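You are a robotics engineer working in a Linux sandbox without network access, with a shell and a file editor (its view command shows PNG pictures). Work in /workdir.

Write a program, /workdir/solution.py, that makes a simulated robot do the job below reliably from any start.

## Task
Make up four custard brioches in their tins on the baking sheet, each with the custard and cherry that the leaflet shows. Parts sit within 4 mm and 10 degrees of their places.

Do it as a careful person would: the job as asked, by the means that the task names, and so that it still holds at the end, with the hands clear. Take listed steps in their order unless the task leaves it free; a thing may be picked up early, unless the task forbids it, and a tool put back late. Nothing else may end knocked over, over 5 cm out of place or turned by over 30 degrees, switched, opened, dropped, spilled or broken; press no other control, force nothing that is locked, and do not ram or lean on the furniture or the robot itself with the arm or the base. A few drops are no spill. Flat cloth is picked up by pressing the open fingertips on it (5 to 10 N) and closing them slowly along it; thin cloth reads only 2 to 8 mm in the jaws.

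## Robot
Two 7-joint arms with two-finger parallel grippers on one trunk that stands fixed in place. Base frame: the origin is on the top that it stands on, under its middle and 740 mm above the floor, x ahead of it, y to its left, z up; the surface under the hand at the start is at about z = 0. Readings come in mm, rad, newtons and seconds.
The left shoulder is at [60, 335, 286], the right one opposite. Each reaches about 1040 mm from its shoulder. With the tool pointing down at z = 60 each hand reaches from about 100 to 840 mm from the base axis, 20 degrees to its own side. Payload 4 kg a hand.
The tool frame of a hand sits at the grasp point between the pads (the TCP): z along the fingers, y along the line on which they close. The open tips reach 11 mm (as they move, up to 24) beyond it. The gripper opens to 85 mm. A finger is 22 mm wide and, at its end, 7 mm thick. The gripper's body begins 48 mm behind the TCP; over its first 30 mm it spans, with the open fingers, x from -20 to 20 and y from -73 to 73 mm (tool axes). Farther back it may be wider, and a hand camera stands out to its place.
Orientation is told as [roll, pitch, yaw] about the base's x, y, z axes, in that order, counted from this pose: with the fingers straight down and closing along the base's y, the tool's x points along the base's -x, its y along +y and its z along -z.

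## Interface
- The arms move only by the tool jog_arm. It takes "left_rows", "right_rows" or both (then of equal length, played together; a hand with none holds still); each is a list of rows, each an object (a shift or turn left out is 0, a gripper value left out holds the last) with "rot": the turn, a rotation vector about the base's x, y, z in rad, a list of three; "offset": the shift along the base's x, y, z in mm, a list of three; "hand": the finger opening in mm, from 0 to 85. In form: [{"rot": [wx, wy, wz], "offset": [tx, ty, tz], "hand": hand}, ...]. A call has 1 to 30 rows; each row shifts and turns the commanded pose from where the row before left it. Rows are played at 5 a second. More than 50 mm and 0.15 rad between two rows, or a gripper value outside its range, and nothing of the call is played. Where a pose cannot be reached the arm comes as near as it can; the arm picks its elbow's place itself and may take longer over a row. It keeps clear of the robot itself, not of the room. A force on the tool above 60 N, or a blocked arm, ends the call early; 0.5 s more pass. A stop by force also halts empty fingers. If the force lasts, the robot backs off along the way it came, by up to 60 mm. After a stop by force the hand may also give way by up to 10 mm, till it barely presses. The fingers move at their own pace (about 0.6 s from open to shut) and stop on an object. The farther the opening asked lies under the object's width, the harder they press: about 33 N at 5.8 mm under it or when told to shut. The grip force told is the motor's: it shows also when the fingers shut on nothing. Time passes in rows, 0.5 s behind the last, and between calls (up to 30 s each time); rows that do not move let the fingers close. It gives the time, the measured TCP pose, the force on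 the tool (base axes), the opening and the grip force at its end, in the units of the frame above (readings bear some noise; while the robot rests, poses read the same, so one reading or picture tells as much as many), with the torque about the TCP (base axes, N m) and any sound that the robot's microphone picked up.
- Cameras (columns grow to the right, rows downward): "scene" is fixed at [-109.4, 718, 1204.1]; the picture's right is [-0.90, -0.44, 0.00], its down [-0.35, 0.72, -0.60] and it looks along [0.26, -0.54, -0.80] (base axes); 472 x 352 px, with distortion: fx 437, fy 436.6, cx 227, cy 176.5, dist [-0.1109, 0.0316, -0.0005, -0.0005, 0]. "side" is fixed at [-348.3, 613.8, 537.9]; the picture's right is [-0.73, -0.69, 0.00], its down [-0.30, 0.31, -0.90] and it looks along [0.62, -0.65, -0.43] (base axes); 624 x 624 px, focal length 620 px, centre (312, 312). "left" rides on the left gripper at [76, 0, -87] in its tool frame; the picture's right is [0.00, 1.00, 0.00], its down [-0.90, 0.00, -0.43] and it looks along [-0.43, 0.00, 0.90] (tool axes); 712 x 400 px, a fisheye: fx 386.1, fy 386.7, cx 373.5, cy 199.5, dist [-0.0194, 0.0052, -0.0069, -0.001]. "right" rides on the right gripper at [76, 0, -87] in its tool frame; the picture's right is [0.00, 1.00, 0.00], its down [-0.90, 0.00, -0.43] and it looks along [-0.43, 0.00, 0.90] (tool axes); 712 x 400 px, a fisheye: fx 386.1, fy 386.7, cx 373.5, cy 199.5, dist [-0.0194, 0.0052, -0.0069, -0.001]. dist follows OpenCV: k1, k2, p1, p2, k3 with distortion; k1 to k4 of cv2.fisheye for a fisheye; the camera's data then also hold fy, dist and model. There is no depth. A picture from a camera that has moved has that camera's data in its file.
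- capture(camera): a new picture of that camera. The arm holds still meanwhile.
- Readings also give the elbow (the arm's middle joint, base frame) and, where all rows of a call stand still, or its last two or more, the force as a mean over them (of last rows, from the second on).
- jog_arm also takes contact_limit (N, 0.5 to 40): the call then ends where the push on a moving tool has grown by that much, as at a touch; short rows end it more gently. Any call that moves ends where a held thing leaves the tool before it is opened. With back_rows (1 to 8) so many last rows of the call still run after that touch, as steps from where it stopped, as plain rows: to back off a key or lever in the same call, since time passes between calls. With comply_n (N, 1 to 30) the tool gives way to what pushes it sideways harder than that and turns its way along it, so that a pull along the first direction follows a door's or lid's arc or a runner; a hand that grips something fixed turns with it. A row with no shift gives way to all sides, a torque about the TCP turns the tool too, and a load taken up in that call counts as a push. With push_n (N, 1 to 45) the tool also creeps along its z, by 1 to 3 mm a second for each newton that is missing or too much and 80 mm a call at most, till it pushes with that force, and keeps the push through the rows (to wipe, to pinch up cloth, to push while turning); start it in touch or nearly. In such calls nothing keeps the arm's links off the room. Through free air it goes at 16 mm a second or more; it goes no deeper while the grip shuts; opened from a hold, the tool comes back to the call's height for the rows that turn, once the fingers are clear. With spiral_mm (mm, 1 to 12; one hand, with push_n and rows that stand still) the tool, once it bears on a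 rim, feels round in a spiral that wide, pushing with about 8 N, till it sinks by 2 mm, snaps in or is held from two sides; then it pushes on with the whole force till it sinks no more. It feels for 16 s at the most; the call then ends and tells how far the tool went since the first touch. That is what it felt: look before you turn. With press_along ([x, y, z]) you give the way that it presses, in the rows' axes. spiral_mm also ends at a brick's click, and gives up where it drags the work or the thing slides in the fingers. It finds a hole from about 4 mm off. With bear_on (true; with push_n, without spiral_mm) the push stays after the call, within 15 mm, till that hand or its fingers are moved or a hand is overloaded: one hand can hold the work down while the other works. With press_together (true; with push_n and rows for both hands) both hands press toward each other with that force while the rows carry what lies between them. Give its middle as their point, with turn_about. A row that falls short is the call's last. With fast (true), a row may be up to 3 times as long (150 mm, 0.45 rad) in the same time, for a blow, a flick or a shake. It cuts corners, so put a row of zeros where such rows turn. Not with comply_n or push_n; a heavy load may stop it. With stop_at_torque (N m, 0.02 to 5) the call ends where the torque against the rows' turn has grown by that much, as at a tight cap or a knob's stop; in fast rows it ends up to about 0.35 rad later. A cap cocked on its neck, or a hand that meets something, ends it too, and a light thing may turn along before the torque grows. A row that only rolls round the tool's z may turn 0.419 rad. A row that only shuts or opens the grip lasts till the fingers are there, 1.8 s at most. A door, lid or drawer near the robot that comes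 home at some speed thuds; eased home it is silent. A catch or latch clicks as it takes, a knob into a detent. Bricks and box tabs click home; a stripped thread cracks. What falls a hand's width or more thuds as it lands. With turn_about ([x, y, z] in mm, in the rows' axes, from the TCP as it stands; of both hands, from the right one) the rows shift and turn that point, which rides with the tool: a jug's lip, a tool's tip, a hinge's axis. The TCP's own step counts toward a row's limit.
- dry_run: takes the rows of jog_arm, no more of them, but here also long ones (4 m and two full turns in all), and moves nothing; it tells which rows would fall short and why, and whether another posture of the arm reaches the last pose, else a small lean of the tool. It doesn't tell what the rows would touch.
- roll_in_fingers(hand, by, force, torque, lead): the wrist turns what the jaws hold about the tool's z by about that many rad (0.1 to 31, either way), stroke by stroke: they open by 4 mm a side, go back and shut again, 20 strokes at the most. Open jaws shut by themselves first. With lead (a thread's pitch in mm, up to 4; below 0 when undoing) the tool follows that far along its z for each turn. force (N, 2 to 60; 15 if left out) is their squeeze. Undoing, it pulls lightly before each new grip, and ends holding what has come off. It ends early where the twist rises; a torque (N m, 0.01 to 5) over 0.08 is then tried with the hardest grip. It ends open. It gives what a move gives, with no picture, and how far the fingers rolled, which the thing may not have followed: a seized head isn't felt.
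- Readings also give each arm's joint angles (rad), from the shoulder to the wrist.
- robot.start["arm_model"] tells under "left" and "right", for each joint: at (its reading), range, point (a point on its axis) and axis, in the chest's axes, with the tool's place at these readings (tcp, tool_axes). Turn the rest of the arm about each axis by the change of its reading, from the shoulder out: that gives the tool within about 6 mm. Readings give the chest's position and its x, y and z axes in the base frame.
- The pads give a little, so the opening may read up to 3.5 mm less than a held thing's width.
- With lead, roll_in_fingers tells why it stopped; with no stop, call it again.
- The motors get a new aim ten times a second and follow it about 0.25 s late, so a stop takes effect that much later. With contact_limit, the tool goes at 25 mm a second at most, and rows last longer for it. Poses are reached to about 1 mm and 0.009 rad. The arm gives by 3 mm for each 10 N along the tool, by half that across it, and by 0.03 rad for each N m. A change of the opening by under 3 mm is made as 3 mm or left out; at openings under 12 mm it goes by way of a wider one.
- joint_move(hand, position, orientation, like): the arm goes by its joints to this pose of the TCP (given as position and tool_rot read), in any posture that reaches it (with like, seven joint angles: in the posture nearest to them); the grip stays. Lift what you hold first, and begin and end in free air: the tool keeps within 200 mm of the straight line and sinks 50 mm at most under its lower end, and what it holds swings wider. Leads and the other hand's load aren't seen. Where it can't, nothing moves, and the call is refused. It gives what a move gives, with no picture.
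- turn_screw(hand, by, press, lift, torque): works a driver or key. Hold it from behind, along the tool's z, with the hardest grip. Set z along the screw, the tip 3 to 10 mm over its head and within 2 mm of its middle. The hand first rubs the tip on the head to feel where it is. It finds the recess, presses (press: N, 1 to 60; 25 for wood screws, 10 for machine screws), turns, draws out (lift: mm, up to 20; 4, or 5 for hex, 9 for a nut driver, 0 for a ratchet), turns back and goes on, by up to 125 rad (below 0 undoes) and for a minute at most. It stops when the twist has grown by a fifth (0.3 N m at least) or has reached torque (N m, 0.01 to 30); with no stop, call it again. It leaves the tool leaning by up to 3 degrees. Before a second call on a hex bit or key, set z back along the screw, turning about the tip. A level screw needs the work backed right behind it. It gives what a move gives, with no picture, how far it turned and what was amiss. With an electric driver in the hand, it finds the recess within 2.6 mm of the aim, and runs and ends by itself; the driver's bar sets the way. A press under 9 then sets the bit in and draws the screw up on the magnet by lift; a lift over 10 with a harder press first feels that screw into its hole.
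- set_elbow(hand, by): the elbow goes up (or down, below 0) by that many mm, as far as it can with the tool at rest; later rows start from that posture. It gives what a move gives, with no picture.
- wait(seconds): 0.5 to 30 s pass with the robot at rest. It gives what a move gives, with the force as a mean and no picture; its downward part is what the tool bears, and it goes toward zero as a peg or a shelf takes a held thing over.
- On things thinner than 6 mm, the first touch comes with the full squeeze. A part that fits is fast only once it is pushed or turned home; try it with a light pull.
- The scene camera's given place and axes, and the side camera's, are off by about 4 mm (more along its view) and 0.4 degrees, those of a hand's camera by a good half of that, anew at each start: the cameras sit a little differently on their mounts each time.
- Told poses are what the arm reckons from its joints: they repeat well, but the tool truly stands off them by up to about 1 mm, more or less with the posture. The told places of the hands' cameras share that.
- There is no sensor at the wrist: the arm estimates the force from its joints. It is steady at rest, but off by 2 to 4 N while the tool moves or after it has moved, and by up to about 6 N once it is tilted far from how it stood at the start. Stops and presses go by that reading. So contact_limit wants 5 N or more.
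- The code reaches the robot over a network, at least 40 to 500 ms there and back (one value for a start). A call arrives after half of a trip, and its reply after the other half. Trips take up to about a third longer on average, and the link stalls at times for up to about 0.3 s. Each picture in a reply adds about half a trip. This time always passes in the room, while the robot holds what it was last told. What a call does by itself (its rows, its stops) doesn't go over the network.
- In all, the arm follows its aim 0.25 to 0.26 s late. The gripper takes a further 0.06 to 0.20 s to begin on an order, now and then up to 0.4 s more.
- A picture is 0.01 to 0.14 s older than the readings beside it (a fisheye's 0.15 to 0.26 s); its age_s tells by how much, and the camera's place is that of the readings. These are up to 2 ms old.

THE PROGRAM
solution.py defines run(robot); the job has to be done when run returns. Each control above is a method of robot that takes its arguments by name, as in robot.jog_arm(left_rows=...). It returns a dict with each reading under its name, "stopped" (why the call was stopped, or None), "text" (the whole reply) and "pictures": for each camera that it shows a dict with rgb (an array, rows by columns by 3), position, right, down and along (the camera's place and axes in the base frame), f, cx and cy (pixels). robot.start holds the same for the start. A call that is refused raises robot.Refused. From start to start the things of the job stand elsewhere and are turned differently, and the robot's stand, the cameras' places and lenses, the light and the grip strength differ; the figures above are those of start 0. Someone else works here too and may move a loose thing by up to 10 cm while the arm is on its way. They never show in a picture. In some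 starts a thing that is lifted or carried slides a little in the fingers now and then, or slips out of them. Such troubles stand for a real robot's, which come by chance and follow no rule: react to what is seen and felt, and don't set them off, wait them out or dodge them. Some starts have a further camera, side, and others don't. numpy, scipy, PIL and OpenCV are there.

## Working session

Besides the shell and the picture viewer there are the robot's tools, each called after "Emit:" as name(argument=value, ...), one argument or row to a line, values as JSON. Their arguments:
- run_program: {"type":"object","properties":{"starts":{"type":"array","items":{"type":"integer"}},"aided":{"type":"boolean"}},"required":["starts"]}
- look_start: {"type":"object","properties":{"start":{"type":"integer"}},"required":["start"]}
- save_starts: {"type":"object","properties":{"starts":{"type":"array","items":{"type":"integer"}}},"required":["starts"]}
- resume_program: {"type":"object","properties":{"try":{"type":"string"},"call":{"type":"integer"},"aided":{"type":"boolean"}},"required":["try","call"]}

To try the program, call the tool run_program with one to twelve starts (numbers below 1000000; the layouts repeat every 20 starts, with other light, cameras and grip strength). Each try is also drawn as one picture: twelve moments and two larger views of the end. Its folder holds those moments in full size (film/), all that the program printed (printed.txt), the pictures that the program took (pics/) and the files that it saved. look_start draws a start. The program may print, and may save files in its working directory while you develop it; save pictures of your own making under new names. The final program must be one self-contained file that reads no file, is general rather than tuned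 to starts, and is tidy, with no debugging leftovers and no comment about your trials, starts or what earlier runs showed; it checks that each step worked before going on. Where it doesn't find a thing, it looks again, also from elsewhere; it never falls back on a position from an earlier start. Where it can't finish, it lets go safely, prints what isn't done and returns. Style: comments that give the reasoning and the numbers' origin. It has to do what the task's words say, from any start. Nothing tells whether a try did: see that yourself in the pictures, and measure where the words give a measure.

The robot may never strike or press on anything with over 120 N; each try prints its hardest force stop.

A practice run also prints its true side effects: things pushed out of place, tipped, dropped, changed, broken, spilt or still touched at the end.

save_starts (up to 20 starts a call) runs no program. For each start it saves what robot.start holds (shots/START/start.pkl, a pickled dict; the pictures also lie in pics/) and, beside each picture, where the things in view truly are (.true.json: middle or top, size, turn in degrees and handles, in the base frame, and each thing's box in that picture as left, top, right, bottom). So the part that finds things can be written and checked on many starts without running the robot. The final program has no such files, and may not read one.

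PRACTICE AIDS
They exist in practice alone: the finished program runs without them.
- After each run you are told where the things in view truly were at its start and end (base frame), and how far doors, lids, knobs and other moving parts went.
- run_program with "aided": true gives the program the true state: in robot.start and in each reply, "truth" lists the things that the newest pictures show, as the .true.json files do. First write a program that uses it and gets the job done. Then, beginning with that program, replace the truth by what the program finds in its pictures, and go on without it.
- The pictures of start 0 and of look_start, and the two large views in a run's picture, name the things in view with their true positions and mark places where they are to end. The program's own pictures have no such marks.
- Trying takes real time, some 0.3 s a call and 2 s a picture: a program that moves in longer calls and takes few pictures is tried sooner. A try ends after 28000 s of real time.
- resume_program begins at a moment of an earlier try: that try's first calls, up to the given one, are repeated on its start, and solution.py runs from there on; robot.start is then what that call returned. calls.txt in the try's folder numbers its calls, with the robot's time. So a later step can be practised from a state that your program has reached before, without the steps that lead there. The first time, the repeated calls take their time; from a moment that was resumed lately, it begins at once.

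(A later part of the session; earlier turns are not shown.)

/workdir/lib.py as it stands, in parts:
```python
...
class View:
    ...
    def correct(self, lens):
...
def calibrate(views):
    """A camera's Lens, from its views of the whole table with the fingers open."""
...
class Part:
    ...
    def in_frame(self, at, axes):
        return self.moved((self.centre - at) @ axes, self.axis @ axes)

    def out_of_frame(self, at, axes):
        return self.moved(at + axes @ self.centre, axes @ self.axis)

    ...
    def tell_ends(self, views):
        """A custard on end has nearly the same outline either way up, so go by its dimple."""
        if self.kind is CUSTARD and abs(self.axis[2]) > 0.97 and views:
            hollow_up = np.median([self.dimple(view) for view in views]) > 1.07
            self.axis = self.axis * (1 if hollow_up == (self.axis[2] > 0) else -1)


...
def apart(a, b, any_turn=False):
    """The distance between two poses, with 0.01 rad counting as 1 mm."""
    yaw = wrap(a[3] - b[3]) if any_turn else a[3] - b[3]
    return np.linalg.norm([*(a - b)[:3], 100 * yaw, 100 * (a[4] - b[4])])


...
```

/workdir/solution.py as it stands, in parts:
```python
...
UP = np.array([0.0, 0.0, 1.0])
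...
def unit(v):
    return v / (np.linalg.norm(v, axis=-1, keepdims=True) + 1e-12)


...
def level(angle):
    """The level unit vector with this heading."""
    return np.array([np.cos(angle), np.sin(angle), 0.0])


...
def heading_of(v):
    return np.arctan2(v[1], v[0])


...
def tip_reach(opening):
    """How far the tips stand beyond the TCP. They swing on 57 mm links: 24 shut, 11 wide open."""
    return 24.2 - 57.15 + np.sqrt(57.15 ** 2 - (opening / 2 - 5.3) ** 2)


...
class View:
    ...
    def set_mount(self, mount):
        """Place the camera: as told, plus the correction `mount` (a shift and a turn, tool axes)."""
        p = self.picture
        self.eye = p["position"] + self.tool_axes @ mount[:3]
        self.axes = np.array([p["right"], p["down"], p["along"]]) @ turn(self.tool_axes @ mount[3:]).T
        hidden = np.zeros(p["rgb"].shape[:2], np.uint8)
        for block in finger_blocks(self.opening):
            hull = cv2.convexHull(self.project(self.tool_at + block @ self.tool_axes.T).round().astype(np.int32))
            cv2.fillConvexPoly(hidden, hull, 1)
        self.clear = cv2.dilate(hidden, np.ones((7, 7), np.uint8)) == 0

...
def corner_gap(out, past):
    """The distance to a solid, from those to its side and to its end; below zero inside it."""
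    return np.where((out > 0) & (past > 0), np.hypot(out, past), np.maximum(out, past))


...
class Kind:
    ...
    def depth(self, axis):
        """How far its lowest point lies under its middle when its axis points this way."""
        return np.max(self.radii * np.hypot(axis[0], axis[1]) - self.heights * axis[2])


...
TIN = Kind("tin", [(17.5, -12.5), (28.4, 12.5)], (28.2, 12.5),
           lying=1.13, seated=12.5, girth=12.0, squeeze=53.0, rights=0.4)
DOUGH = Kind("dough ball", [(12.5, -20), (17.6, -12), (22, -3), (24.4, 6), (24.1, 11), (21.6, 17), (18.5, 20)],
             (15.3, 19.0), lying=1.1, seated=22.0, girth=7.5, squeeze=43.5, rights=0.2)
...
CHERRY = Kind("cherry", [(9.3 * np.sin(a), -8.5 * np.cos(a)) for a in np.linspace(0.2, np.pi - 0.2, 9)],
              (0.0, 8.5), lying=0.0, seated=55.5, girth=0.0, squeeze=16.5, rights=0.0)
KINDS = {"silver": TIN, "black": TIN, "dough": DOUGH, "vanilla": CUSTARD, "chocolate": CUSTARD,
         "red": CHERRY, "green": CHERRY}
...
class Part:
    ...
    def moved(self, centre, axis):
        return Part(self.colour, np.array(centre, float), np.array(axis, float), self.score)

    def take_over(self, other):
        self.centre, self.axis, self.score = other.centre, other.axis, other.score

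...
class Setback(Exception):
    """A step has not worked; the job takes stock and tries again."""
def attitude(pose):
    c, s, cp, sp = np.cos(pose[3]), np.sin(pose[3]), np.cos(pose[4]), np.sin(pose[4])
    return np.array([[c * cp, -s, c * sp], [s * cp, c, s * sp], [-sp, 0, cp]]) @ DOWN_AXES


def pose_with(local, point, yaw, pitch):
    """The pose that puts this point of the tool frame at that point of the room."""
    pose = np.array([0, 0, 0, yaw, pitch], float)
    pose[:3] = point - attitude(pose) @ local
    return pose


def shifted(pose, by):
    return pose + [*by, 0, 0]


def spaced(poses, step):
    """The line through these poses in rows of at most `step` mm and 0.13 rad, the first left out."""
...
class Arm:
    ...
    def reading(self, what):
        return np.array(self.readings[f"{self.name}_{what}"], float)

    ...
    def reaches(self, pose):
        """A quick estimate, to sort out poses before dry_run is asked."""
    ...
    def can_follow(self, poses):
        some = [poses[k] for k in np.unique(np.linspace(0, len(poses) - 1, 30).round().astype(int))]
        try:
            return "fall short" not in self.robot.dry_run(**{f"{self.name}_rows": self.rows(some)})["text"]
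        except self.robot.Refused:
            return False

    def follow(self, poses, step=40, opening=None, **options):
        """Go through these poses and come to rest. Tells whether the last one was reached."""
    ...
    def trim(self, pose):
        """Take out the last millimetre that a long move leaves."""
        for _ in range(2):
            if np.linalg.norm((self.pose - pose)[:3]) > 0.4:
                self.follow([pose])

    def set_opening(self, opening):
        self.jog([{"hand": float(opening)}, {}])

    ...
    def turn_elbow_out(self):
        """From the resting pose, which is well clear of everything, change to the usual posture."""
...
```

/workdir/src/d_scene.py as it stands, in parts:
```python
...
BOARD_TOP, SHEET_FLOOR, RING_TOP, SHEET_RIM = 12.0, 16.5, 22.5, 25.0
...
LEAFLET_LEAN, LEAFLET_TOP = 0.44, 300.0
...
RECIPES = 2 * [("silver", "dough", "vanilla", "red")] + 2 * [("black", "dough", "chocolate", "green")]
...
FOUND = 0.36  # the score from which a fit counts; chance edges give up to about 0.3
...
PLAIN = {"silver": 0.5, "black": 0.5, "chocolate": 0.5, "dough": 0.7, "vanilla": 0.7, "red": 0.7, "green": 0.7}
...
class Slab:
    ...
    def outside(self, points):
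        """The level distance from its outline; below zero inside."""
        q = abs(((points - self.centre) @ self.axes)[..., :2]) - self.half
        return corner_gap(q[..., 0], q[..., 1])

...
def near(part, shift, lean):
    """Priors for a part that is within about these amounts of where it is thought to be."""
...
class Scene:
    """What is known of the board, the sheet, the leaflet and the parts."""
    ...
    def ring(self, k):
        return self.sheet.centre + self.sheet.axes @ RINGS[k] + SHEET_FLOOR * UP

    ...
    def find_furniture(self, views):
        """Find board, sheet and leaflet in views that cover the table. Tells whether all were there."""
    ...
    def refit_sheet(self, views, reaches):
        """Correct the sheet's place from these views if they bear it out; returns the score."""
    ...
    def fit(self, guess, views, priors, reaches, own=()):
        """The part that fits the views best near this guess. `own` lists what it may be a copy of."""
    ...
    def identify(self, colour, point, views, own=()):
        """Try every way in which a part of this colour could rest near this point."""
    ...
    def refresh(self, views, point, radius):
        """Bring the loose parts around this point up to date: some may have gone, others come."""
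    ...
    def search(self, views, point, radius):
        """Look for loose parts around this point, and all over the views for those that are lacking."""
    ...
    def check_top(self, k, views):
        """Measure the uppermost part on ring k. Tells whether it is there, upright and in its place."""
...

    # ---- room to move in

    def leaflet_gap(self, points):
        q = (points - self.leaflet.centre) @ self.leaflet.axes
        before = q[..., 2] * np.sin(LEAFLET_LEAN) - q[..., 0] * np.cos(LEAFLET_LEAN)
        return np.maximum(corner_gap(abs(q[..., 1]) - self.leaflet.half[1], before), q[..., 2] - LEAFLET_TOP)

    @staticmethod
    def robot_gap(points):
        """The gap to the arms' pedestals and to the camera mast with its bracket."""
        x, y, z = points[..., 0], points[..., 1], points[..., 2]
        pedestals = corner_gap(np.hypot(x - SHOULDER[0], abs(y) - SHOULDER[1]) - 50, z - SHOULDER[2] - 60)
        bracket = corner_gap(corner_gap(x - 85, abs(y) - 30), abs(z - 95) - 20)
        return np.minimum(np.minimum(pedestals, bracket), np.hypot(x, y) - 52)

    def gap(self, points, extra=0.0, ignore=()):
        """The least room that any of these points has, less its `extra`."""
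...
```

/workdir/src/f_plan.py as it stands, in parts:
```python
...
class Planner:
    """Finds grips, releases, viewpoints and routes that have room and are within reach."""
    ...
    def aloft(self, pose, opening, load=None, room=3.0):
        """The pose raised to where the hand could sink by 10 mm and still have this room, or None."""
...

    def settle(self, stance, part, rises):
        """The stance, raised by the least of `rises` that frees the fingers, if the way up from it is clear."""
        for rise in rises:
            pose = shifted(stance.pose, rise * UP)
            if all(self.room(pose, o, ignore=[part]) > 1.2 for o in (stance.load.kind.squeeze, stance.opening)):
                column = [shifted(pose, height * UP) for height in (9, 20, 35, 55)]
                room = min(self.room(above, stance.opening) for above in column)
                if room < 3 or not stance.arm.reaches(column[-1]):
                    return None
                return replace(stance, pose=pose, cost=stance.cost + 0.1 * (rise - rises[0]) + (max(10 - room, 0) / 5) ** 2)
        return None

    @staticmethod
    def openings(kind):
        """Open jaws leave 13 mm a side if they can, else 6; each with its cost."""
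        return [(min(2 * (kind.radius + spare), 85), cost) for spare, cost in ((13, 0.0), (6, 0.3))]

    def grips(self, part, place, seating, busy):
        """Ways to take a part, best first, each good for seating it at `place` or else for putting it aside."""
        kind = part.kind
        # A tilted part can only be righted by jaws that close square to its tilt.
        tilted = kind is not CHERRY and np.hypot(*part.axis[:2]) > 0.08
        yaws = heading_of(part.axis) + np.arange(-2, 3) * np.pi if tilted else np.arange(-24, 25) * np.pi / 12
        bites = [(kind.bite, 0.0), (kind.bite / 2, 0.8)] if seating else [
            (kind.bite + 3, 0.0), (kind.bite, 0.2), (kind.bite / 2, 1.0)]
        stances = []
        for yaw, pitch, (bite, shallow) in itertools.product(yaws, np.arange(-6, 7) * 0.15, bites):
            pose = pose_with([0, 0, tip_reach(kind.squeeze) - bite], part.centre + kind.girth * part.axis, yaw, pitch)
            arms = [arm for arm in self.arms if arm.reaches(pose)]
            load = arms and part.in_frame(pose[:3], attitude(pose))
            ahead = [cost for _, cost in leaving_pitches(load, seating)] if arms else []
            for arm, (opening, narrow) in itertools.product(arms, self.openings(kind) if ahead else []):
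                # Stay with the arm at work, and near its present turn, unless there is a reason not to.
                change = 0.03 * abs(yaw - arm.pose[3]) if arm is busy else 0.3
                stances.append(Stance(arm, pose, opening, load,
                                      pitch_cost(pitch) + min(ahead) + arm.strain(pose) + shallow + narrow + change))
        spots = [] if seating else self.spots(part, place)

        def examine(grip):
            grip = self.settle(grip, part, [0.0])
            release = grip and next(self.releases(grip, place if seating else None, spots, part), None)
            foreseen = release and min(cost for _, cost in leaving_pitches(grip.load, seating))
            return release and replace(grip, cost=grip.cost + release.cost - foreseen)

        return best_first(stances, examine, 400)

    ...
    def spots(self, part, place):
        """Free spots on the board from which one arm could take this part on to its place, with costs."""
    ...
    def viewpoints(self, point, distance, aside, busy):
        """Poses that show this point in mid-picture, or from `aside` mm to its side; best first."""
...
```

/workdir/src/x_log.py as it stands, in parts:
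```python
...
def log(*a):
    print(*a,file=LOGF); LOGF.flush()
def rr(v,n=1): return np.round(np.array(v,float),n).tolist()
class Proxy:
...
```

View /workdir/m0.png

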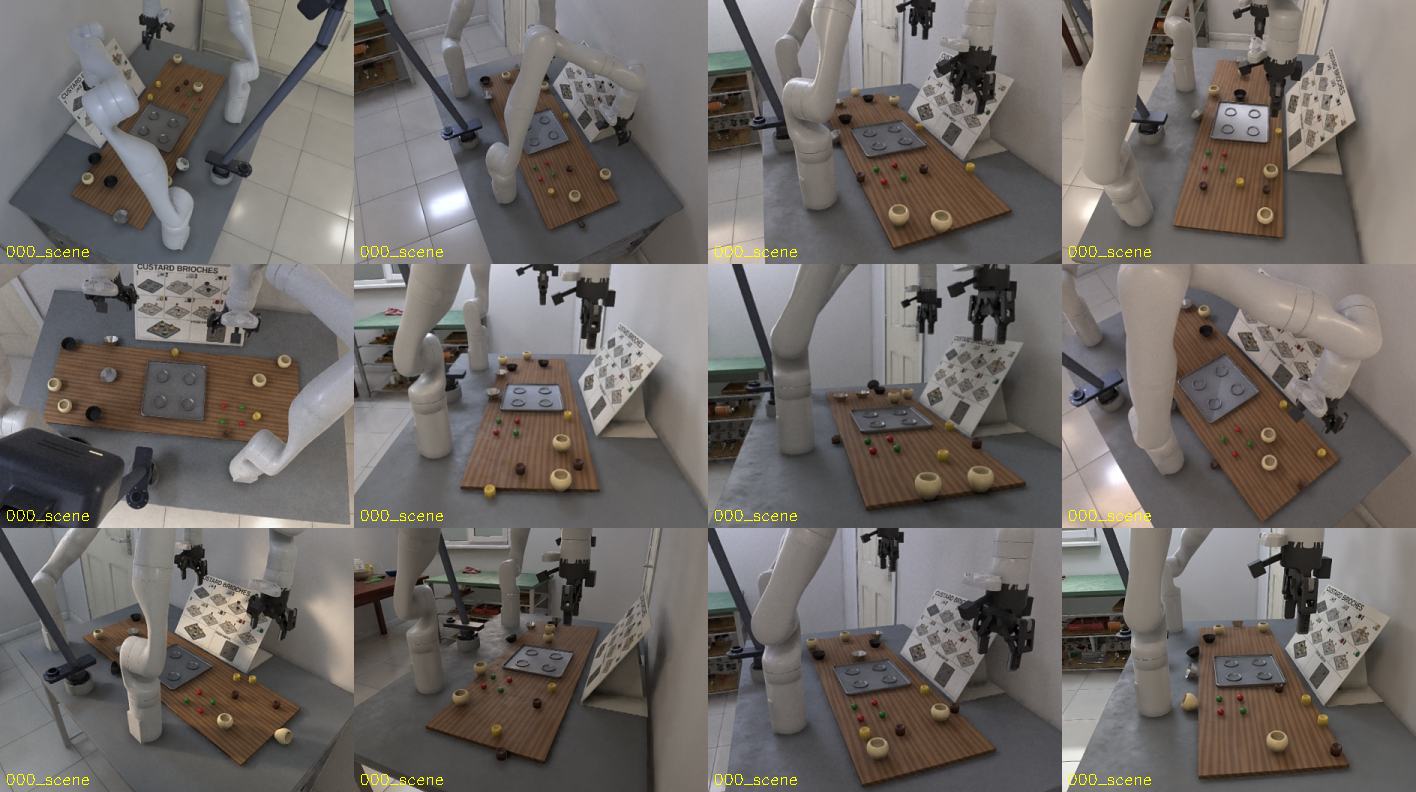

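```bash
cd /workdir && python3 - <<'EOF'
p='src/d_scene.py';s=open(p).read()
s=s.replace('''    def leaflet_gap(self, points):
        q = (points - self.leaflet.centre) @ self.leaflet.axes
        before = q[..., 2] * np.sin(LEAFLET_LEAN) - q[..., 0] * np.cos(LEAFLET_LEAN)
        return np.maximum(corner_gap(abs(q[..., 1]) - self.leaflet.half[1], before), q[..., 2] - LEAFLET_TOP)
''','''    def leaflet_gap(self, points):
        """The gap to the leaflet, and to the wall that may stand right behind its 200 mm deep prop."""
        q = (points - self.leaflet.centre) @ self.leaflet.axes
        before = q[..., 2] * np.sin(LEAFLET_LEAN) - q[..., 0] * np.cos(LEAFLET_LEAN)
        leaflet = np.maximum(corner_gap(abs(q[..., 1]) - self.leaflet.half[1], before), q[..., 2] - LEAFLET_TOP)
        return np.minimum(leaflet, 200 - q[..., 0])
''')
open(p,'w').write(s)
p='src/f_plan.py';s=open(p).read()
a=s.index('    def settle(');b=s.index('    @staticmethod\n    def openings')
s=s[:a]+'''    def settle(self, stance, part, rises):
        """The stance, raised by the least of `rises` that frees the fingers, if the way up from it is clear."""
        def free(rise):
            return all(self.room(shifted(stance.pose, rise * UP), opening, ignore=[part]) > 1.2
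                       for opening in (stance.load.kind.squeeze, stance.opening))

        if not free(rises[-1]):
            return None
        rise = next(filter(free, rises[:-1]), rises[-1])
        column = [shifted(stance.pose, (rise + height) * UP) for height in (9, 20, 35, 55)]
        room = min(self.room(above, stance.opening) for above in column)
        if room < 3 or not stance.arm.reaches(column[-1]):
            return None
        return replace(stance, pose=shifted(stance.pose, rise * UP),
                       cost=stance.cost + 0.1 * (rise - rises[0]) + (max(10 - room, 0) / 5) ** 2)

'''+s[b:]
s=s.replace('''        bites = [(kind.bite, 0.0), (kind.bite / 2, 0.8)] if seating else [
            (kind.bite + 3, 0.0), (kind.bite, 0.2), (kind.bite / 2, 1.0)]
        stances = []
        for yaw, pitch, (bite, shallow) in itertools.product(yaws, np.arange(-6, 7) * 0.15, bites):
            pose = pose_with([0, 0, tip_reach(kind.squeeze) - bite], part.centre + kind.girth * part.axis, yaw, pitch)
''','''        # Where on the pads it is pinched: across them, up from their tips, and what that costs.
        pinches = [(0, kind.bite, 0.2), (0, kind.bite / 2, 1.0)]
        if not seating:
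            pinches += [(0, kind.bite + 3, 0.0), (-6, kind.bite, 1.5), (6, kind.bite, 1.5)]
        stances = []
        for yaw, pitch, (across, bite, shallow) in itertools.product(yaws, np.arange(-6, 7) * 0.15, pinches):
            pose = pose_with([across, 0, tip_reach(kind.squeeze) - bite], part.centre + kind.girth * part.axis, yaw, pitch)
''')
open(p,'w').write(s)
EOF
cat > src/g_job.py <<'EOF'


# ----------------------------------------------------------------------------------------- the job

# Rows of survey poses for the left hand (x, z, pitch, the y's); the right hand keeps 630 mm to its
# right. From each the camera sees about 350 x 500 mm of the table, so together they overlap on all
# that the arms can reach. The second set is for another try from elsewhere.
SURVEYS = [[(442, 227, 0.25, (50, 260, 470)), (271, 219, 0.445, (470, 260, 50))],
           [(410, 190, 0.2, (10, 160, 400, 600)), (300, 190, 0.55, (600, 400, 160, 10))]]
TOUCH = 7.0  # N: the least that ends a descent without the force reading's drift doing so
TRIES = 8  # moves spent on one part before it is given up


class Job:
    def __init__(self, robot):
        self.robot, self.readings = robot, dict(robot.start)
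        self.arms = [Arm(robot, self.readings, name) for name in ("left", "right")]
        self.arm = self.arms[0]  # the one at work; the other one rests
        self.scene = Scene()
        self.planner = Planner(self.scene, self.arms)
        self.grip = None  # the stance in which the held part was taken, with that part as it now sits
        self.sighted = None  # the held part as the camera last made it out, in the tool frame
        self.surveys = itertools.cycle(SURVEYS)

    # ---- moving

    @property
    def load(self):
        return self.grip and self.grip.load

    def move(self, poses, **options):
        arrived = self.arm.follow(poses, **options)
        if self.grip and not self.arm.grips:
            self.let_go()
            raise Setback("the part has slipped out of the fingers")
        return arrived

    def rise(self):
        above = self.planner.aloft(self.arm.pose, self.arm.opening, self.load, room=2.0)
        above = shifted(self.arm.pose, 50 * UP) if above is None else above
        if apart(above, self.arm.pose) > 2:
            self.move([above], step=15)

    def travel(self, goal, opening=None):
        """Go to a pose above `goal`: first straight up, then across."""
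        arm = self.arm
        widest = max(opening or 0, arm.opening)
        route = self.planner.route(arm, arm.pose, goal, widest, self.load)
        if route is None:
            raise Setback("there is no clear way")
        if route[0][2] > arm.pose[2] + 4:
            self.move(route[:1], step=15)
        if not self.move(route[1:], opening=opening):
            raise Setback("the arm didn't get there")

    def park(self):
        arm = self.arm
        if not arm.resting:
            try:
                self.travel(arm.rest, 85.0)
            except Setback:  # high up and over the board's middle, any turn is free
                high = np.array([330, arm.pose[1], 220, *arm.pose[3:]])
                arm.follow([shifted(arm.pose, 60 * UP), high, arm.rest], opening=85.0)
        if not arm.elbow_out:
            arm.turn_elbow_out()

    def choose(self, stances):
        """The first of these stances that the robot confirms it can get to; its arm takes over the work."""
        for stance in itertools.islice(stances, 12):
            if stance.arm is not self.arm:
                self.park()
                self.arm = stance.arm
            opening = self.arm.opening if self.grip else max(stance.opening, self.arm.opening)
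            route = self.planner.route(self.arm, self.arm.pose, stance.pose, opening, self.load)
            if route and self.arm.can_follow(route + [stance.pose]):
                return stance
        return None

    # ---- looking

    def look(self):
        view = self.arm.look()
        self.scene.held = self.load and self.load.out_of_frame(view.tool_at, view.tool_axes)
        return view

    def look_around(self, point, distance=190):
        """Views of this point from three places side by side, as far as they can be reached."""
        views = []
        for aside in (-70, 0, 70):
            stance = self.choose(self.planner.viewpoints(point, distance, aside, self.arm))
            if stance:
                self.travel(stance.pose, stance.opening)
                views.append(self.look())
        if not views:
            raise Setback("there is nowhere to look from")
        return views

    def sweep(self, left, right):
        """Move both hands at once, high over the table."""
        count = max(len(spaced([arm.pose, goal], 45)) for arm, goal in zip(self.arms, (left, right)))
        rows = {}
        for arm, goal in zip(self.arms, (left, right)):
            rows[f"{arm.name}_rows"] = arm.rows([*np.linspace(arm.pose, goal, count + 1)[1:], goal])
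            rows[f"{arm.name}_rows"][0]["hand"] = 85.0
            arm.yaw = goal[3]
        self.readings.update(self.robot.jog_arm(**rows))

    def survey(self):
        """Picture the whole table with both cameras and find everything on it. Tells whether it could."""
        views = {arm: [] for arm in self.arms}
        for x, z, pitch, ys in next(self.surveys):
            for y in ys:
                self.sweep(np.array([x, y, z, 0, pitch]), np.array([x, y - 630, z, 0, pitch]))
                for arm in self.arms:
                    views[arm].append(arm.look())
        self.sweep(*(arm.rest for arm in self.arms))
        for arm, own in views.items():
            if not arm.lens.mount.any():
                arm.lens = calibrate(own)
                for view in own:
                    view.correct(arm.lens)
        views = sum(views.values(), [])
        if not self.scene.find_furniture(views):
            return False
        self.scene.loose = []
        self.scene.search(views, self.scene.board.centre, np.inf)
        return True

    def check_sheet(self):
        """Look the sheet over, and take out of the stacks what isn't in its place. Tells whether all was."""
        scene = self.scene
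        views = self.look_around(scene.sheet.centre + 40 * UP, 240)
        if scene.refit_sheet(views, (5, 3, 2, 1.5)) < FOUND:
            self.park()
            self.survey()
            views = self.look_around(scene.sheet.centre + 40 * UP, 240)
        count = sum(map(len, scene.stacks))
        for k, stack in enumerate(scene.stacks):
            if stack and not scene.check_top(k, views):
                close = self.look_around(stack[-1].centre)
                while stack and not scene.check_top(k, close):
                    stack.pop()
        scene.refresh(views, scene.sheet.centre, 200)
        return count == sum(map(len, scene.stacks))

    def examine(self, part):
        """Work out from close by just how a part lies."""
        views = self.look_around(part.centre)
        self.scene.refresh(views, part.centre, 80)
        found = part in self.scene.loose and self.scene.identify(part.colour, part.centre, views, [part])
        if found and found.score > part.score - 0.03:
            part.take_over(found)
        part.tell_ends(views)

    def measure_load(self, view):
        """Follow any slide in the fingers. Only changes are used, as those are free of the model's errors."""
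        before, at, axes = self.sighted, view.tool_at, view.tool_axes
        guess = before.out_of_frame(at, axes)
        now = self.scene.fit(guess, [view], near(guess, 4, 0.25), (7, 5, 4, 3, 2, 1.5, 1.5, 1), [self.scene.held])
        self.sighted = now = now.in_frame(at, axes)
        if min(now.score, before.score) > FOUND:
            load = self.load
            load.centre = load.centre + now.centre - before.centre
            if load.kind is not CHERRY:
                load.axis = unit(load.axis + now.axis - before.axis)
            self.scene.held = load.out_of_frame(at, axes)

    # ---- taking and leaving

    def take(self, part, place, seating):
        """Grip a loose part and lift it. Tells whether it is held so that it can go straight to its place."""
        scene, examined, seen = self.scene, False, False
        for _ in range(5):
            if not part.stands and not examined:
                self.examine(part)
                examined, seen = True, False
            if part not in scene.loose:
                raise Setback(f"the {part} isn't where it was")
            grip = self.choose(self.planner.grips(part, place, True, self.arm)) if seating and part.stands else None
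            direct = grip is not None
            grip = grip or self.choose(self.planner.grips(part, place, False, self.arm))
            if grip is None:
                raise Setback(f"there is no way to grip the {part}")
            above = self.planner.aloft(grip.pose, grip.opening, room=2.0)
            # What the camera saw from within this distance is as good as what it would see from there.
            if seen and apart(self.arm.pose, above) < 25:
                self.travel(grip.pose, grip.opening)
                self.close_on(part, grip)
                return direct
            self.travel(grip.pose, grip.opening)
            view = self.look()
            scene.refresh([view], part.centre, 80)
            if not examined:
                part.tell_ends([view])
            seen = True
        raise Setback(f"the {part} looks different each time")

    def close_on(self, part, grip):
        arm = self.arm
        if not arm.follow([grip.pose], step=10, contact_limit=TOUCH):
            raise Setback(f"the fingers met something beside the {part}")
        arm.trim(grip.pose)
        arm.set_opening(part.kind.squeeze)
        if not arm.grips:
            arm.set_opening(grip.opening)
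            raise Setback(f"the fingers didn't get hold of the {part}")
        self.scene.loose.remove(part)
        load = part.in_frame(arm.reading("position"), arm.axes)
        load.centre[1] = 0.0  # the jaws have centred it
        self.grip = replace(grip, load=load)
        self.sighted = load.moved(load.centre, load.axis)
        self.sighted.score = 0.0  # nothing to compare the first sighting with
        self.measure_load(self.look())
        self.rise()

    def let_go(self):
        self.grip = self.scene.held = None

    def releases(self, k, seating):
        scene, load = self.scene, self.load
        place = scene.place(k, load.colour)
        if not seating:
            here = load.out_of_frame(self.arm.reading("position"), self.arm.axes)
            return self.planner.releases(self.grip, None, self.planner.spots(here, place))
        if scene.stacks[k]:
            # Aim at the hollow as it is, but up to 1 mm toward the ring, so that offsets don't add up.
            off = (scene.stacks[k][-1].centre - place.centre) * [1, 1, 0]
            place.centre += off - unit(off) * min(np.linalg.norm(off), 1.0)
        # A tin's twelve flutes go square to the sheet. Jaws on two crests read 57.4, across flats 55.8.
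        flutes = np.pi / 12 if load.kind is TIN and self.arm.opening < 56.6 else 0.0
        return self.planner.releases(self.grip, place, [], first_yaw=scene.sheet.heading + flutes)

    def leave(self, k, seating):
        """Set the held part into its seat on ring k, or else on a free spot. Tells whether it was seated."""
        scene, arm, looked_at = self.scene, self.arm, None
        for _ in range(5):
            release = self.choose(self.releases(k, True)) if seating else None
            seating = release is not None
            release = release or self.choose(self.releases(k, False))
            if release is None:
                raise Setback(f"there is nowhere to put the {self.load}")
            part = self.load.out_of_frame(release.pose[:3], attitude(release.pose))
            if looked_at is not None and np.linalg.norm(part.centre - looked_at) < 25:
                self.set_down(release)
                break
            # From 40 mm past it, the camera looks steeply down on the place, clear of what is held.
            above = self.planner.aloft(release.pose, arm.opening, self.load)
            past = shifted(release.pose if above is None else above, 40 * level(release.pose[3]))
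            route = self.planner.route(arm, arm.pose, past, arm.opening, self.load)
            self.travel(past if route and arm.can_follow(route) else release.pose)
            view, looked_at = self.look(), part.centre
            self.measure_load(view)
            if seating:
                on_sheet = scene.refit_sheet([view], (4, 3, 2, 1.5)) > FOUND
                if not (scene.check_top(k, [view]) if scene.stacks[k] else on_sheet):
                    raise Setback(f"the seat for the {self.load} isn't as it was")
            else:
                scene.refresh([view], part.centre, 80)
        else:
            raise Setback(f"the place for the {self.load} looks different each time")
        if seating:
            scene.stacks[k].append(scene.place(k, part.colour))
        else:
            kind = part.kind
            tilt = 0.0 if part.tilt < kind.rights + 0.1 or kind is CHERRY else kind.lying
            axis = np.cos(tilt) * UP + np.sin(tilt) * level(heading_of(part.axis))
            scene.loose.append(part.moved([*part.centre[:2], BOARD_TOP + kind.depth(axis)], axis))
        self.rise()
        if seating and not scene.check_top(k, [self.look()]):
            raise Setback(f"the {part} doesn't sit right")
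        return seating

    def set_down(self, release):
        self.travel(release.pose)
        self.arm.trim(np.array([*release.pose[:2], self.arm.pose[2], *release.pose[3:]]))
        # A touch within the last 4 mm is the part reaching its seat early, after a slide in the fingers.
        if not self.move([release.pose], step=10, contact_limit=TOUCH) and apart(self.arm.pose, release.pose) > 4:
            raise Setback(f"the {self.load} met something on its way down")
        self.arm.set_opening(release.opening)
        self.let_go()

    # ---- the order of work

    def advance(self, k):
        """One move toward the next part on ring k: seat it, stand it up, or clear a stray off the sheet."""
        scene = self.scene
        colour = RECIPES[k][len(scene.stacks[k])]
        place = scene.place(k, colour)
        strays = [p for p in scene.loose if scene.sheet.outside(p.centre) < 0]
        parts = strays or [p for p in scene.loose if p.colour == colour]
        if not parts:
            self.park()
            self.survey()
            return
        # Those that stand go first, which leaves more room for standing the others up.
        part = min(parts, key=lambda p: (p.colour == colour, p.score < PLAIN[p.colour] - 0.1, not p.stands,
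                                         np.linalg.norm(p.centre - place.centre)))
        self.leave(k, self.take(part, place, part.colour == colour and len(strays) < 2))

    def recover(self, k):
        """After a setback: free the hand, then see how things stand where it happened."""
        scene = self.scene
        self.rise()
        point = self.arm.pose[:3] * [1, 1, 0] + 25 * UP
        if self.grip:
            self.leave(k, False)
        if scene.sheet.outside(point) < 40:
            self.check_sheet()
        else:
            scene.refresh(self.look_around(point, 230), point, 200)

    def work(self):
        for self.arm in self.arms:
            if not self.arm.elbow_out:
                self.arm.follow([self.arm.rest])
                self.arm.turn_elbow_out()
        if not any(self.survey() for _ in range(3)):
            return
        stacks, tries, troubled = self.scene.stacks, dict.fromkeys(itertools.product(range(4), repeat=2), 0), False
        for _ in range(4 * len(tries) + 2 * TRIES):
            # The leaflet's order: all tins, all dough, all custard, all cherries, each the silver ones first.
            due = [(layer, k) for (layer, k), count in tries.items() if len(stacks[k]) == layer and count < TRIES]
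            try:
                if troubled:
                    self.recover(due[0][1] if due else 0)
                elif not due:
                    if self.check_sheet():
                        return
                else:
                    tries[due[0]] += 1
                    if not self.arm.elbow_out:
                        self.park()
                    self.advance(due[0][1])
                troubled = False
            except Setback as setback:
                print(f"Taking stock: {setback}.")
                troubled = bool(self.grip) or not troubled

    def finish(self):
        """Leave nothing in the fingers, take the hands away and tell what is missing."""
        if self.grip:
            self.arm.follow([shifted(self.arm.pose, -(self.arm.pose[2] - 10) * UP)], step=10, contact_limit=TOUCH)
            self.arm.set_opening(self.grip.opening)
            self.let_go()
        if self.scene.sheet:
            self.park()
        lacking = [f"{Part(colour, UP, UP)} on ring {k + 1}"
                   for k, (recipe, stack) in enumerate(zip(RECIPES, self.scene.stacks)) for colour in recipe[len(stack):]]
        print("Not done: " + ", ".join(lacking) + "." if lacking else "All four brioches are made up.")


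def run(robot):
    job = Job(robot)
    try:
        job.work()
    except robot.Refused as refusal:
        print(f"The robot refused a call: {refusal}")
    finally:
        job.finish()
EOF
cat > src/x_trace.py <<'EOF'

_run=run
_P=None
def _fmt(x):
    if isinstance(x,Part): return '%s@%s t%d az%d s%.2f'%(x,rr(x.centre),np.degrees(x.tilt),np.degrees(heading_of(x.axis)),x.score)
    if isinstance(x,Stance): return '%s %s o%d c%.1f'%(x.arm.name,rr(x.pose,2),x.opening,x.cost)
    if isinstance(x,np.ndarray): return str(rr(x,2))
    if isinstance(x,(list,tuple)): return '[%d]'%len(x)
    if isinstance(x,float): return '%.2f'%x
    if isinstance(x,(View,)) or hasattr(x,'__next__'): return ''
    return str(x)
_depth=[0]
def _trace(cls,name,after=None,enter=True,tag=False):
    f=getattr(cls,name)
    def g(self,*a,**k):
        if enter: log(' '*_depth[0]+'#%d t%.0f %s'%(_P.n,_P.last['time_s'],name),*[_fmt(x) for x in a])
        old=_P.tag
        if tag: _P.tag=name
        _depth[0]+=1
        try: r=f(self,*a,**k)
        except Setback as e:
            if not getattr(e,'logged',0): log(' '*_depth[0]+'!! SETBACK',e); e.logged=1
            raise
        finally: _depth[0]-=1; _P.tag=old
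        if after: log(' '*_depth[0]+' %s ->'%name,after(self,r,*a))
        return r
    setattr(cls,name,g)
def _true(p):
    T=[t for t in (_P.truth or []) if p.kind.name.split()[0] in t['name'] and (p.kind is DOUGH or p.colour in t['name'])]
    if not T: return ''
    t=min(T,key=lambda t:np.linalg.norm(np.array(t['centre'])-p.centre))
    return ' [true err %s tilt %d]'%(rr(p.centre-t['centre']),t['tilt'])
for _n in('advance','recover','check_sheet','park','leave','finish'): _trace(Job,_n,tag=True)
_trace(Job,'survey',lambda s,r:str(r)+''.join('\n      '+_fmt(p) for p in s.scene.loose),tag=True)
_trace(Job,'take',tag=True)
_trace(Job,'examine',lambda s,r,p:_fmt(p)+_true(p),tag=True)
_trace(Job,'close_on',lambda s,r,p,g:'w%.1f f%.1f'%(s.arm.opening,s.arm.reading('grip_force')),tag=True)
_trace(Job,'set_down',lambda s,r,g:'miss %s'%rr(s.arm.pose-g.pose,2),tag=True)
_trace(Job,'measure_load',lambda s,r,v:'load %s %s seen %s %s s%.2f w%.1f f%.1f'%(rr(s.load.centre),rr(s.load.axis,2),rr(s.sighted.centre),rr(s.sighted.axis,2),s.sighted.score,s.arm.opening,s.arm.reading('grip_force'))+_true(s.scene.held),enter=False)
_trace(Scene,'refresh',lambda s,r,v,pt,rad:'; '.join(_fmt(p)+_true(p) for p in s.loose if np.linalg.norm((p.centre-pt)[:2])<rad)+' lacking '+str({c:s.lacking(c) for c in KINDS if s.lacking(c)}),enter=False)
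_trace(Scene,'refit_sheet',lambda s,r,*a:'%.2f %s %.1f'%(r,rr(s.sheet.centre[:2]),np.degrees(s.sheet.heading)),enter=False)
_fits=[]
_fit=Scene.fit
def _fit2(s,*a,**k):
    r=_fit(s,*a,**k); _fits.append(r); del _fits[:-2]; return r
Scene.fit=_fit2
_trace(Scene,'check_top',lambda s,r,k,v:'%s %s n%d off %s s%.2f tilt %.1f s%.2f'%(r,_fits[0],len(v),rr((_fits[0].centre-s.ring(k))[:2]),_fits[0].score,np.degrees(_fits[1].tilt),_fits[1].score)+_true(_fits[0]),enter=False)
_trace(Part,'dimple',lambda s,r,v:'%s %.2f'%(s,r),enter=False)
def run(robot):
    global _P
    _P=Proxy(robot)
    try: _run(_P)
    except BaseException:
        log(traceback.format_exc()); raise
    finally:
        log('END calls',_P.n,'pics',len(_P.log),'time',_P.last['time_s'],'cpu',time.process_time())
EOF
cat > build.sh <<'EOF'
#!/bin/bash
# build.sh dev|final
cd /workdir
if [ "$1" = final ]; then cat src/[a-w]_*.py > solution.py; else cat src/[a-w]_*.py src/x_log.py src/x_trace.py $2 > solution.py; fi
python3 -m py_compile solution.py && wc -l solution.py
EOF
chmod +x build.sh; ./build.sh dev; python3 -m pyflakes solution.py 2>&1 | head
```

```text
1851 solution.py
python3.13: No module named pyflakes
```

Emit:
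run_program(
  starts=[200,201,202,205],
  aided=true,
)

```text
start 200: the program ran to its end; ended at 1016 s after 1022 calls; force stops 0; side effects: none; picture: runs/008_start200/film.png
truly, at the start (base frame, mm): ringed baking sheet middle [345.0, -100.0, 19.0], turned -90.0 degrees; silver fluted tin middle [165.0, 40.0, 19.0], turned -173.0 degrees; hollowed dough ball middle [185.0, 147.0, 32.0], turned 7.0 degrees; set vanilla custard middle [465.0, -245.0, 23.0], turned -80.0 degrees; red candied cherry middle [300.0, -280.0, 21.0], turned -90.0 degrees; silver fluted tin middle [270.0, 357.0, 25.0], turned -177.0 degrees; hollowed dough ball middle [476.0, 275.0, 32.0], turned -16.0 degrees; set vanilla custard middle [470.0, -344.0, 23.0], turned -46.0 degrees; red candied cherry middle [240.0, -345.0, 21.0], turned -90.0 degrees; black fluted tin middle [385.0, 245.0, 25.0], turned 153.0 degrees; hollowed dough ball middle [461.0, -552.0, 32.0], turned 157.0 degrees; set chocolate custard middle [348.0, -417.0, 23.0], turned -135.0 degrees; green candied cherry middle [240.0, -280.0, 21.0], turned -90.0 degrees; black fluted tin middle [505.0, 180.0, 25.0], turned -53.0 degrees; hollowed dough ball middle [276.0, -401.0, 32.0], turned -122.0 degrees; set chocolate custard middle [368.0, -354.0, 23.0], turned 28.0 degrees
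truly, at the end (base frame, mm): ringed baking sheet middle [345.0, -100.0, 19.0], turned -90.0 degrees; silver fluted tin middle [394.0, -150.0, 29.0], turned 158.0 degrees; hollowed dough ball middle [296.0, -50.0, 39.0], turned 14.0 degrees; set vanilla custard middle [416.0, -280.0, 23.0], turned -80.0 degrees; red candied cherry middle [300.0, -280.0, 21.0], turned -90.0 degrees; silver fluted tin middle [295.0, -50.0, 29.0], turned -175.0 degrees; hollowed dough ball middle [395.0, -50.0, 39.0], turned -15.0 degrees; set vanilla custard middle [470.0, -344.0, 23.0], turned -46.0 degrees; red candied cherry middle [240.0, -345.0, 21.0], turned -90.0 degrees; black fluted tin middle [296.0, -151.0, 29.0], turned 154.0 degrees; hollowed dough ball middle [295.0, -151.0, 39.0], turned 157.0 degrees; set chocolate custard middle [294.0, -151.0, 58.0], turned -135.0 degrees; green candied cherry middle [394.0, -50.0, 72.0], turned -92.0 degrees; black fluted tin middle [394.0, -50.0, 29.0], turned -52.0 degrees; hollowed dough ball middle [394.0, -150.0, 39.0], turned -122.0 degrees; set chocolate custard middle [394.0, -50.0, 58.0], turned 27.0 degrees
Taking stock: the dough ball doesn't sit right.
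Taking stock: the dough ball doesn't sit right.
Taking stock: the dough ball met something on its way down.
Taking stock: the dough ball met something on its way down.
Taking stock: the dough ball met something on its way down.
Taking stock: the dough ball met something on its way down.
Taking stock: the dough ball met something on its way down.
Taking stock: the part has slipped out of the fingers.
Taking stock: the dough ball met something on its way down.
Taking stock: the seat for the vanilla custard isn't as it was.
Taking stock: the seat for the vanilla custard isn't as it was.
Taking stock: the seat for the vanilla custard isn't as it was.
Taking stock: the seat for the vanilla custard isn't as it was.
Taking stock: the seat for the vanilla custard isn't as it was.
Taking stock: the seat for the vanilla custard isn't as it was.
Taking stock: the seat for the vanilla custard isn't as it was.
Taking stock: the seat for the vanilla custard isn't as it was.
Taking stock: the place for the green cherry looks different each time.
Not done: dough ball on ring 1, vanilla custard on ring 1, red cherry on ring 1, vanilla custard on ring 2, red cherry on ring 2.

start 201: the program ran to its end; ended at 1840 s after 1415 calls; force stops 0; side effects: bb custard0 broken; bb custard2 broken; bb custard3 broken; picture: runs/008_start201/film.png
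truly, at the start (base frame, mm): ringed baking sheet middle [331.0, -94.0, 19.0], turned -91.0 degrees; silver fluted tin middle [176.0, 214.0, 25.0], turned 11.0 degrees; hollowed dough ball middle [474.0, 155.0, 32.0], turned 97.0 degrees; set vanilla custard middle [488.0, -65.0, 23.0], turned -7.0 degrees; red candied cherry middle [283.0, -273.0, 21.0], turned -91.0 degrees; silver fluted tin middle [419.0, 353.0, 25.0], turned -58.0 degrees; hollowed dough ball middle [317.0, 307.0, 32.0], turned -109.0 degrees; set vanilla custard middle [235.0, -408.0, 23.0], turned -110.0 degrees; red candied cherry middle [222.0, -337.0, 21.0], turned -91.0 degrees; black fluted tin middle [201.0, 327.0, 25.0], turned -89.0 degrees; hollowed dough ball middle [484.0, -435.0, 32.0], turned 56.0 degrees; set chocolate custard middle [361.0, -341.0, 23.0], turned -114.0 degrees; green candied cherry middle [223.0, -272.0, 21.0], turned -91.0 degrees; black fluted tin middle [522.0, 236.0, 20.0], turned -38.0 degrees; hollowed dough ball middle [312.0, -472.0, 32.0], turned 37.0 degrees; set chocolate custard middle [287.0, -584.0, 13.0], turned -175.0 degrees
truly, at the end (base frame, mm): ringed baking sheet middle [331.0, -94.0, 19.0], turned -91.0 degrees; silver fluted tin middle [282.0, -44.0, 29.0], turned 11.0 degrees; hollowed dough ball middle [281.0, -44.0, 39.0], turned 97.0 degrees; set vanilla custard middle [434.0, 173.0, 23.0], turned 82.0 degrees; red candied cherry middle [283.0, -273.0, 21.0], turned -91.0 degrees; silver fluted tin middle [381.0, -145.0, 29.0], turned -58.0 degrees; hollowed dough ball middle [382.0, -46.0, 39.0], turned -138.0 degrees; set vanilla custard middle [430.0, -278.0, 23.0], turned -105.0 degrees; red candied cherry middle [222.0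, -337.0, 21.0], turned -91.0 degrees; black fluted tin middle [382.0, -46.0, 29.0], turned -121.0 degrees; hollowed dough ball middle [380.0, -145.0, 39.0], turned 54.0 degrees; set chocolate custard middle [408.0, -497.0, 23.0], turned -105.0 degrees; green candied cherry middle [223.0, -272.0, 21.0], turned -91.0 degrees; black fluted tin middle [281.0, -143.0, 29.0], turned 29.0 degrees; hollowed dough ball middle [279.0, -142.0, 39.0], turned 38.0 degrees; set chocolate custard middle [390.0, 98.0, 23.0], turned 165.0 degrees
Taking stock: the dough ball isn't where it was.
Taking stock: the dough ball doesn't sit right.
Taking stock: the dough ball doesn't sit right.
Taking stock: the dough ball doesn't sit right.
Taking stock: the seat for the vanilla custard isn't as it was.
Taking stock: the place for the vanilla custard looks different each time.
Taking stock: the seat for the vanilla custard isn't as it was.
Taking stock: the seat for the vanilla custard isn't as it was.
Taking stock: the seat for the vanilla custard isn't as it was.
Taking stock: the seat for the vanilla custard isn't as it was.
Taking stock: the seat for the vanilla custard isn't as it was.
Taking stock: the part has slipped out of the fingers.
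Taking stock: there is no way to grip the vanilla custard.
Taking stock: the fingers didn't get hold of the vanilla custard.
Taking stock: the seat for the vanilla custard isn't as it was.
Taking stock: the seat for the vanilla custard isn't as it was.
Taking stock: the seat for the vanilla custard isn't as it was.
Taking stock: the seat for the vanilla custard isn't as it was.
Taking stock: the seat for the vanilla custard isn't as it was.
Taking stock: the seat for the vanilla custard isn't as it was.
Taking stock: the seat for the vanilla custard isn't as it was.
Taking stock: the fingers didn't get hold of the chocolate custard.
Taking stock: the seat for the chocolate custard isn't as it was.
Taking stock: the seat for the chocolate custard isn't as it was.
Taking stock: the seat for the chocolate custard isn't as it was.
Taking stock: the seat for the chocolate custard isn't as it was.
Taking stock: the seat for the chocolate custard isn't as it was.
Taking stock: the seat for the chocolate custard isn't as it was.
Taking stock: the fingers didn't get hold of the chocolate custard.
Taking stock: the chocolate custard isn't where it was.
Taking stock: the part has slipped out of the fingers.
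Taking stock: the chocolate custard isn't where it was.
Taking stock: the chocolate custard isn't where it was.
Taking stock: the chocolate custard isn't where it was.
Not done: dough ball on ring 1, vanilla custard on ring 1, red cherry on ring 1, vanilla custard on ring 2, red cherry on ring 2, chocolate custard on ring 3, green cherry on ring 3, chocolate custard on ring 4, green cherry on ring 4.

start 202: the program ran to its end; ended at 1427 s after 1261 calls; force stops 0; side effects: bb custard3 broken; picture: runs/008_start202/film.png
truly, at the start (base frame, mm): ringed baking sheet middle [345.0, -100.0, 19.0], turned -90.0 degrees; silver fluted tin middle [249.0, 268.0, 25.0], turned -27.0 degrees; hollowed dough ball middle [366.0, 386.0, 22.0], turned 118.0 degrees; set vanilla custard middle [490.0, -73.0, 23.0], turned -18.0 degrees; red candied cherry middle [300.0, -280.0, 21.0], turned -90.0 degrees; silver fluted tin middle [167.0, -39.0, 19.0], turned 109.0 degrees; hollowed dough ball middle [498.0, 194.0, 32.0], turned -6.0 degrees; set vanilla custard middle [509.0, -375.0, 23.0], turned 72.0 degrees; red candied cherry middle [240.0, -345.0, 21.0], turned -90.0 degrees; black fluted tin middle [237.0, 85.0, 25.0], turned -62.0 degrees; hollowed dough ball middle [303.0, -547.0, 32.0], turned -107.0 degrees; set chocolate custard middle [372.0, -331.0, 23.0], turned -131.0 degrees; green candied cherry middle [240.0, -280.0, 21.0], turned -90.0 degrees; black fluted tin middle [397.0, 275.0, 25.0], turned 139.0 degrees; hollowed dough ball middle [220.0, -494.0, 32.0], turned -79.0 degrees; set chocolate custard middle [183.0, -305.0, 23.0], turned 46.0 degrees
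truly, at the end (base frame, mm): ringed baking sheet middle [345.0, -100.0, 19.0], turned -90.0 degrees; silver fluted tin middle [294.0, -51.0, 29.0], turned -27.0 degrees; hollowed dough ball middle [234.0, 69.0, 35.0], turned 106.0 degrees; set vanilla custard middle [445.0, 95.0, 23.0], turned -15.0 degrees; red candied cherry middle [300.0, -280.0, 21.0], turned -90.0 degrees; silver fluted tin middle [394.0, -149.0, 29.0], turned 108.0 degrees; hollowed dough ball middle [295.0, -50.0, 39.0], turned -6.0 degrees; set vanilla custard middle [509.0, -375.0, 23.0], turned 72.0 degrees; red candied cherry middle [240.0, -345.0, 21.0], turned -90.0 degrees; black fluted tin middle [394.0, -50.0, 29.0], turned -67.0 degrees; hollowed dough ball middle [395.0, -50.0, 39.0], turned -107.0 degrees; set chocolate custard middle [395.0, -50.0, 58.0], turned -130.0 degrees; green candied cherry middle [395.0, -50.0, 72.0], turned -89.0 degrees; black fluted tin middle [233.0, 67.0, 25.0], turned 135.0 degrees; hollowed dough ball middle [395.0, -150.0, 39.0], turned -64.0 degrees; set chocolate custard middle [354.0, 93.0, 23.0], turned 71.0 degrees
Taking stock: the dough ball doesn't sit right.
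Taking stock: the dough ball doesn't sit right.
Taking stock: the dough ball isn't where it was.
Taking stock: the dough ball doesn't sit right.
Taking stock: the seat for the vanilla custard isn't as it was.
Taking stock: the seat for the vanilla custard isn't as it was.
Taking stock: the seat for the vanilla custard isn't as it was.
Taking stock: the seat for the vanilla custard isn't as it was.
Taking stock: the seat for the vanilla custard isn't as it was.
Taking stock: the fingers didn't get hold of the chocolate custard.
Taking stock: the chocolate custard isn't where it was.
Taking stock: the chocolate custard isn't where it was.
Taking stock: the chocolate custard isn't where it was.
Taking stock: the chocolate custard isn't where it was.
Taking stock: the seat for the chocolate custard isn't as it was.
Taking stock: the fingers didn't get hold of the chocolate custard.
Taking stock: the place for the dough ball looks different each time.
Taking stock: the black tin isn't where it was.
Not done: dough ball on ring 1, vanilla custard on ring 1, red cherry on ring 1, dough ball on ring 2, vanilla custard on ring 2, red cherry on ring 2, black tin on ring 4, dough ball on ring 4, chocolate custard on ring 4, green cherry on ring 4.

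start 205: the program ran to its end; ended at 867 s after 813 calls; force stops 0; side effects: bb custard0 broken; bb custard1 broken; bb custard2 broken; picture: runs/008_start205/film.png
truly, at the start (base frame, mm): ringed baking sheet middle [329.0, -25.0, 19.0], turned -90.0 degrees; silver fluted tin middle [187.0, 175.0, 25.0], turned -164.0 degrees; hollowed dough ball middle [295.0, 412.0, 32.0], turned -174.0 degrees; set vanilla custard middle [450.0, -169.0, 23.0], turned -71.0 degrees; red candied cherry middle [285.0, -205.0, 21.0], turned -90.0 degrees; silver fluted tin middle [177.0, -22.0, 25.0], turned -178.0 degrees; hollowed dough ball middle [178.0, 335.0, 32.0], turned 122.0 degrees; set vanilla custard middle [241.0, -498.0, 11.0], turned 176.0 degrees; red candied cherry middle [225.0, -270.0, 21.0], turned -90.0 degrees; black fluted tin middle [228.0, 257.0, 25.0], turned -4.0 degrees; hollowed dough ball middle [403.0, -479.0, 32.0], turned 151.0 degrees; set chocolate custard middle [307.0, -431.0, 23.0], turned 5.0 degrees; green candied cherry middle [225.0, -205.0, 21.0], turned -90.0 degrees; black fluted tin middle [378.0, 317.0, 25.0], turned 71.0 degrees; hollowed dough ball middle [416.0, -338.0, 32.0], turned -150.0 degrees; set chocolate custard middle [454.0, -410.0, 23.0], turned 99.0 degrees
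truly, at the end (base frame, mm): ringed baking sheet middle [329.0, -25.0, 19.0], turned -90.0 degrees; silver fluted tin middle [378.0, -75.0, 29.0], turned 180.0 degrees; hollowed dough ball middle [378.0, 26.0, 39.0], turned -173.0 degrees; set vanilla custard middle [450.0, -170.0, 23.0], turned -74.0 degrees; red candied cherry middle [285.0, -205.0, 21.0], turned -90.0 degrees; silver fluted tin middle [277.0, 25.0, 29.0], turned -178.0 degrees; hollowed dough ball middle [178.0, 335.0, 32.0], turned 122.0 degrees; set vanilla custard middle [241.0, -498.0, 11.0], turned 176.0 degrees; red candied cherry middle [225.0, -270.0, 21.0], turned -90.0 degrees; black fluted tin middle [379.0, 26.0, 29.0], turned -4.0 degrees; hollowed dough ball middle [378.0, -75.0, 39.0], turned 151.0 degrees; set chocolate custard middle [307.0, -431.0, 23.0], turned 5.0 degrees; green candied cherry middle [225.0, -205.0, 21.0], turned -90.0 degrees; black fluted tin middle [279.0, -75.0, 29.0], turned 58.0 degrees; hollowed dough ball middle [278.0, 25.0, 39.0], turned -150.0 degrees; set chocolate custard middle [369.0, 148.0, 23.0], turned 96.0 degrees
Taking stock: the dough ball isn't where it was.
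Taking stock: the dough ball isn't where it was.
Taking stock: the dough ball isn't where it was.
Taking stock: the dough ball isn't where it was.
Taking stock: the dough ball isn't where it was.
Taking stock: the dough ball isn't where it was.
Taking stock: the dough ball isn't where it was.
Taking stock: the dough ball isn't where it was.
Taking stock: the dough ball isn't where it was.
Taking stock: the fingers didn't get hold of the vanilla custard.
Taking stock: the fingers didn't get hold of the vanilla custard.
Taking stock: the fingers didn't get hold of the vanilla custard.
Taking stock: there is no way to grip the vanilla custard.
Taking stock: there is no way to grip the vanilla custard.
Taking stock: there is no way to grip the vanilla custard.
Taking stock: there is no way to grip the vanilla custard.
Taking stock: there is no way to grip the vanilla custard.
Taking stock: there is no way to grip the vanilla custard.
Taking stock: there is no way to grip the vanilla custard.
Taking stock: there is no way to grip the vanilla custard.
Taking stock: there is no way to grip the vanilla custard.
Taking stock: there is no way to grip the vanilla custard.
Taking stock: there is no way to grip the vanilla custard.
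Taking stock: there is no way to grip the vanilla custard.
Taking stock: there is no way to grip the vanilla custard.
Taking stock: the seat for the chocolate custard isn't as it was.
Taking stock: the fingers didn't get hold of the chocolate custard.
Taking stock: the chocolate custard isn't where it was.
Taking stock: the chocolate custard isn't where it was.
Taking stock: the chocolate custard isn't where it was.
Taking stock: the chocolate custard isn't where it was.
Taking stock: the chocolate custard isn't where it was.
Taking stock: the chocolate custard isn't where it was.
Not done: vanilla custard on ring 1, red cherry on ring 1, vanilla custard on ring 2, red cherry on ring 2, chocolate custard on ring 3, green cherry on ring 3, dough ball on ring 4, chocolate custard on ring 4, green cherry on ring 4.
```

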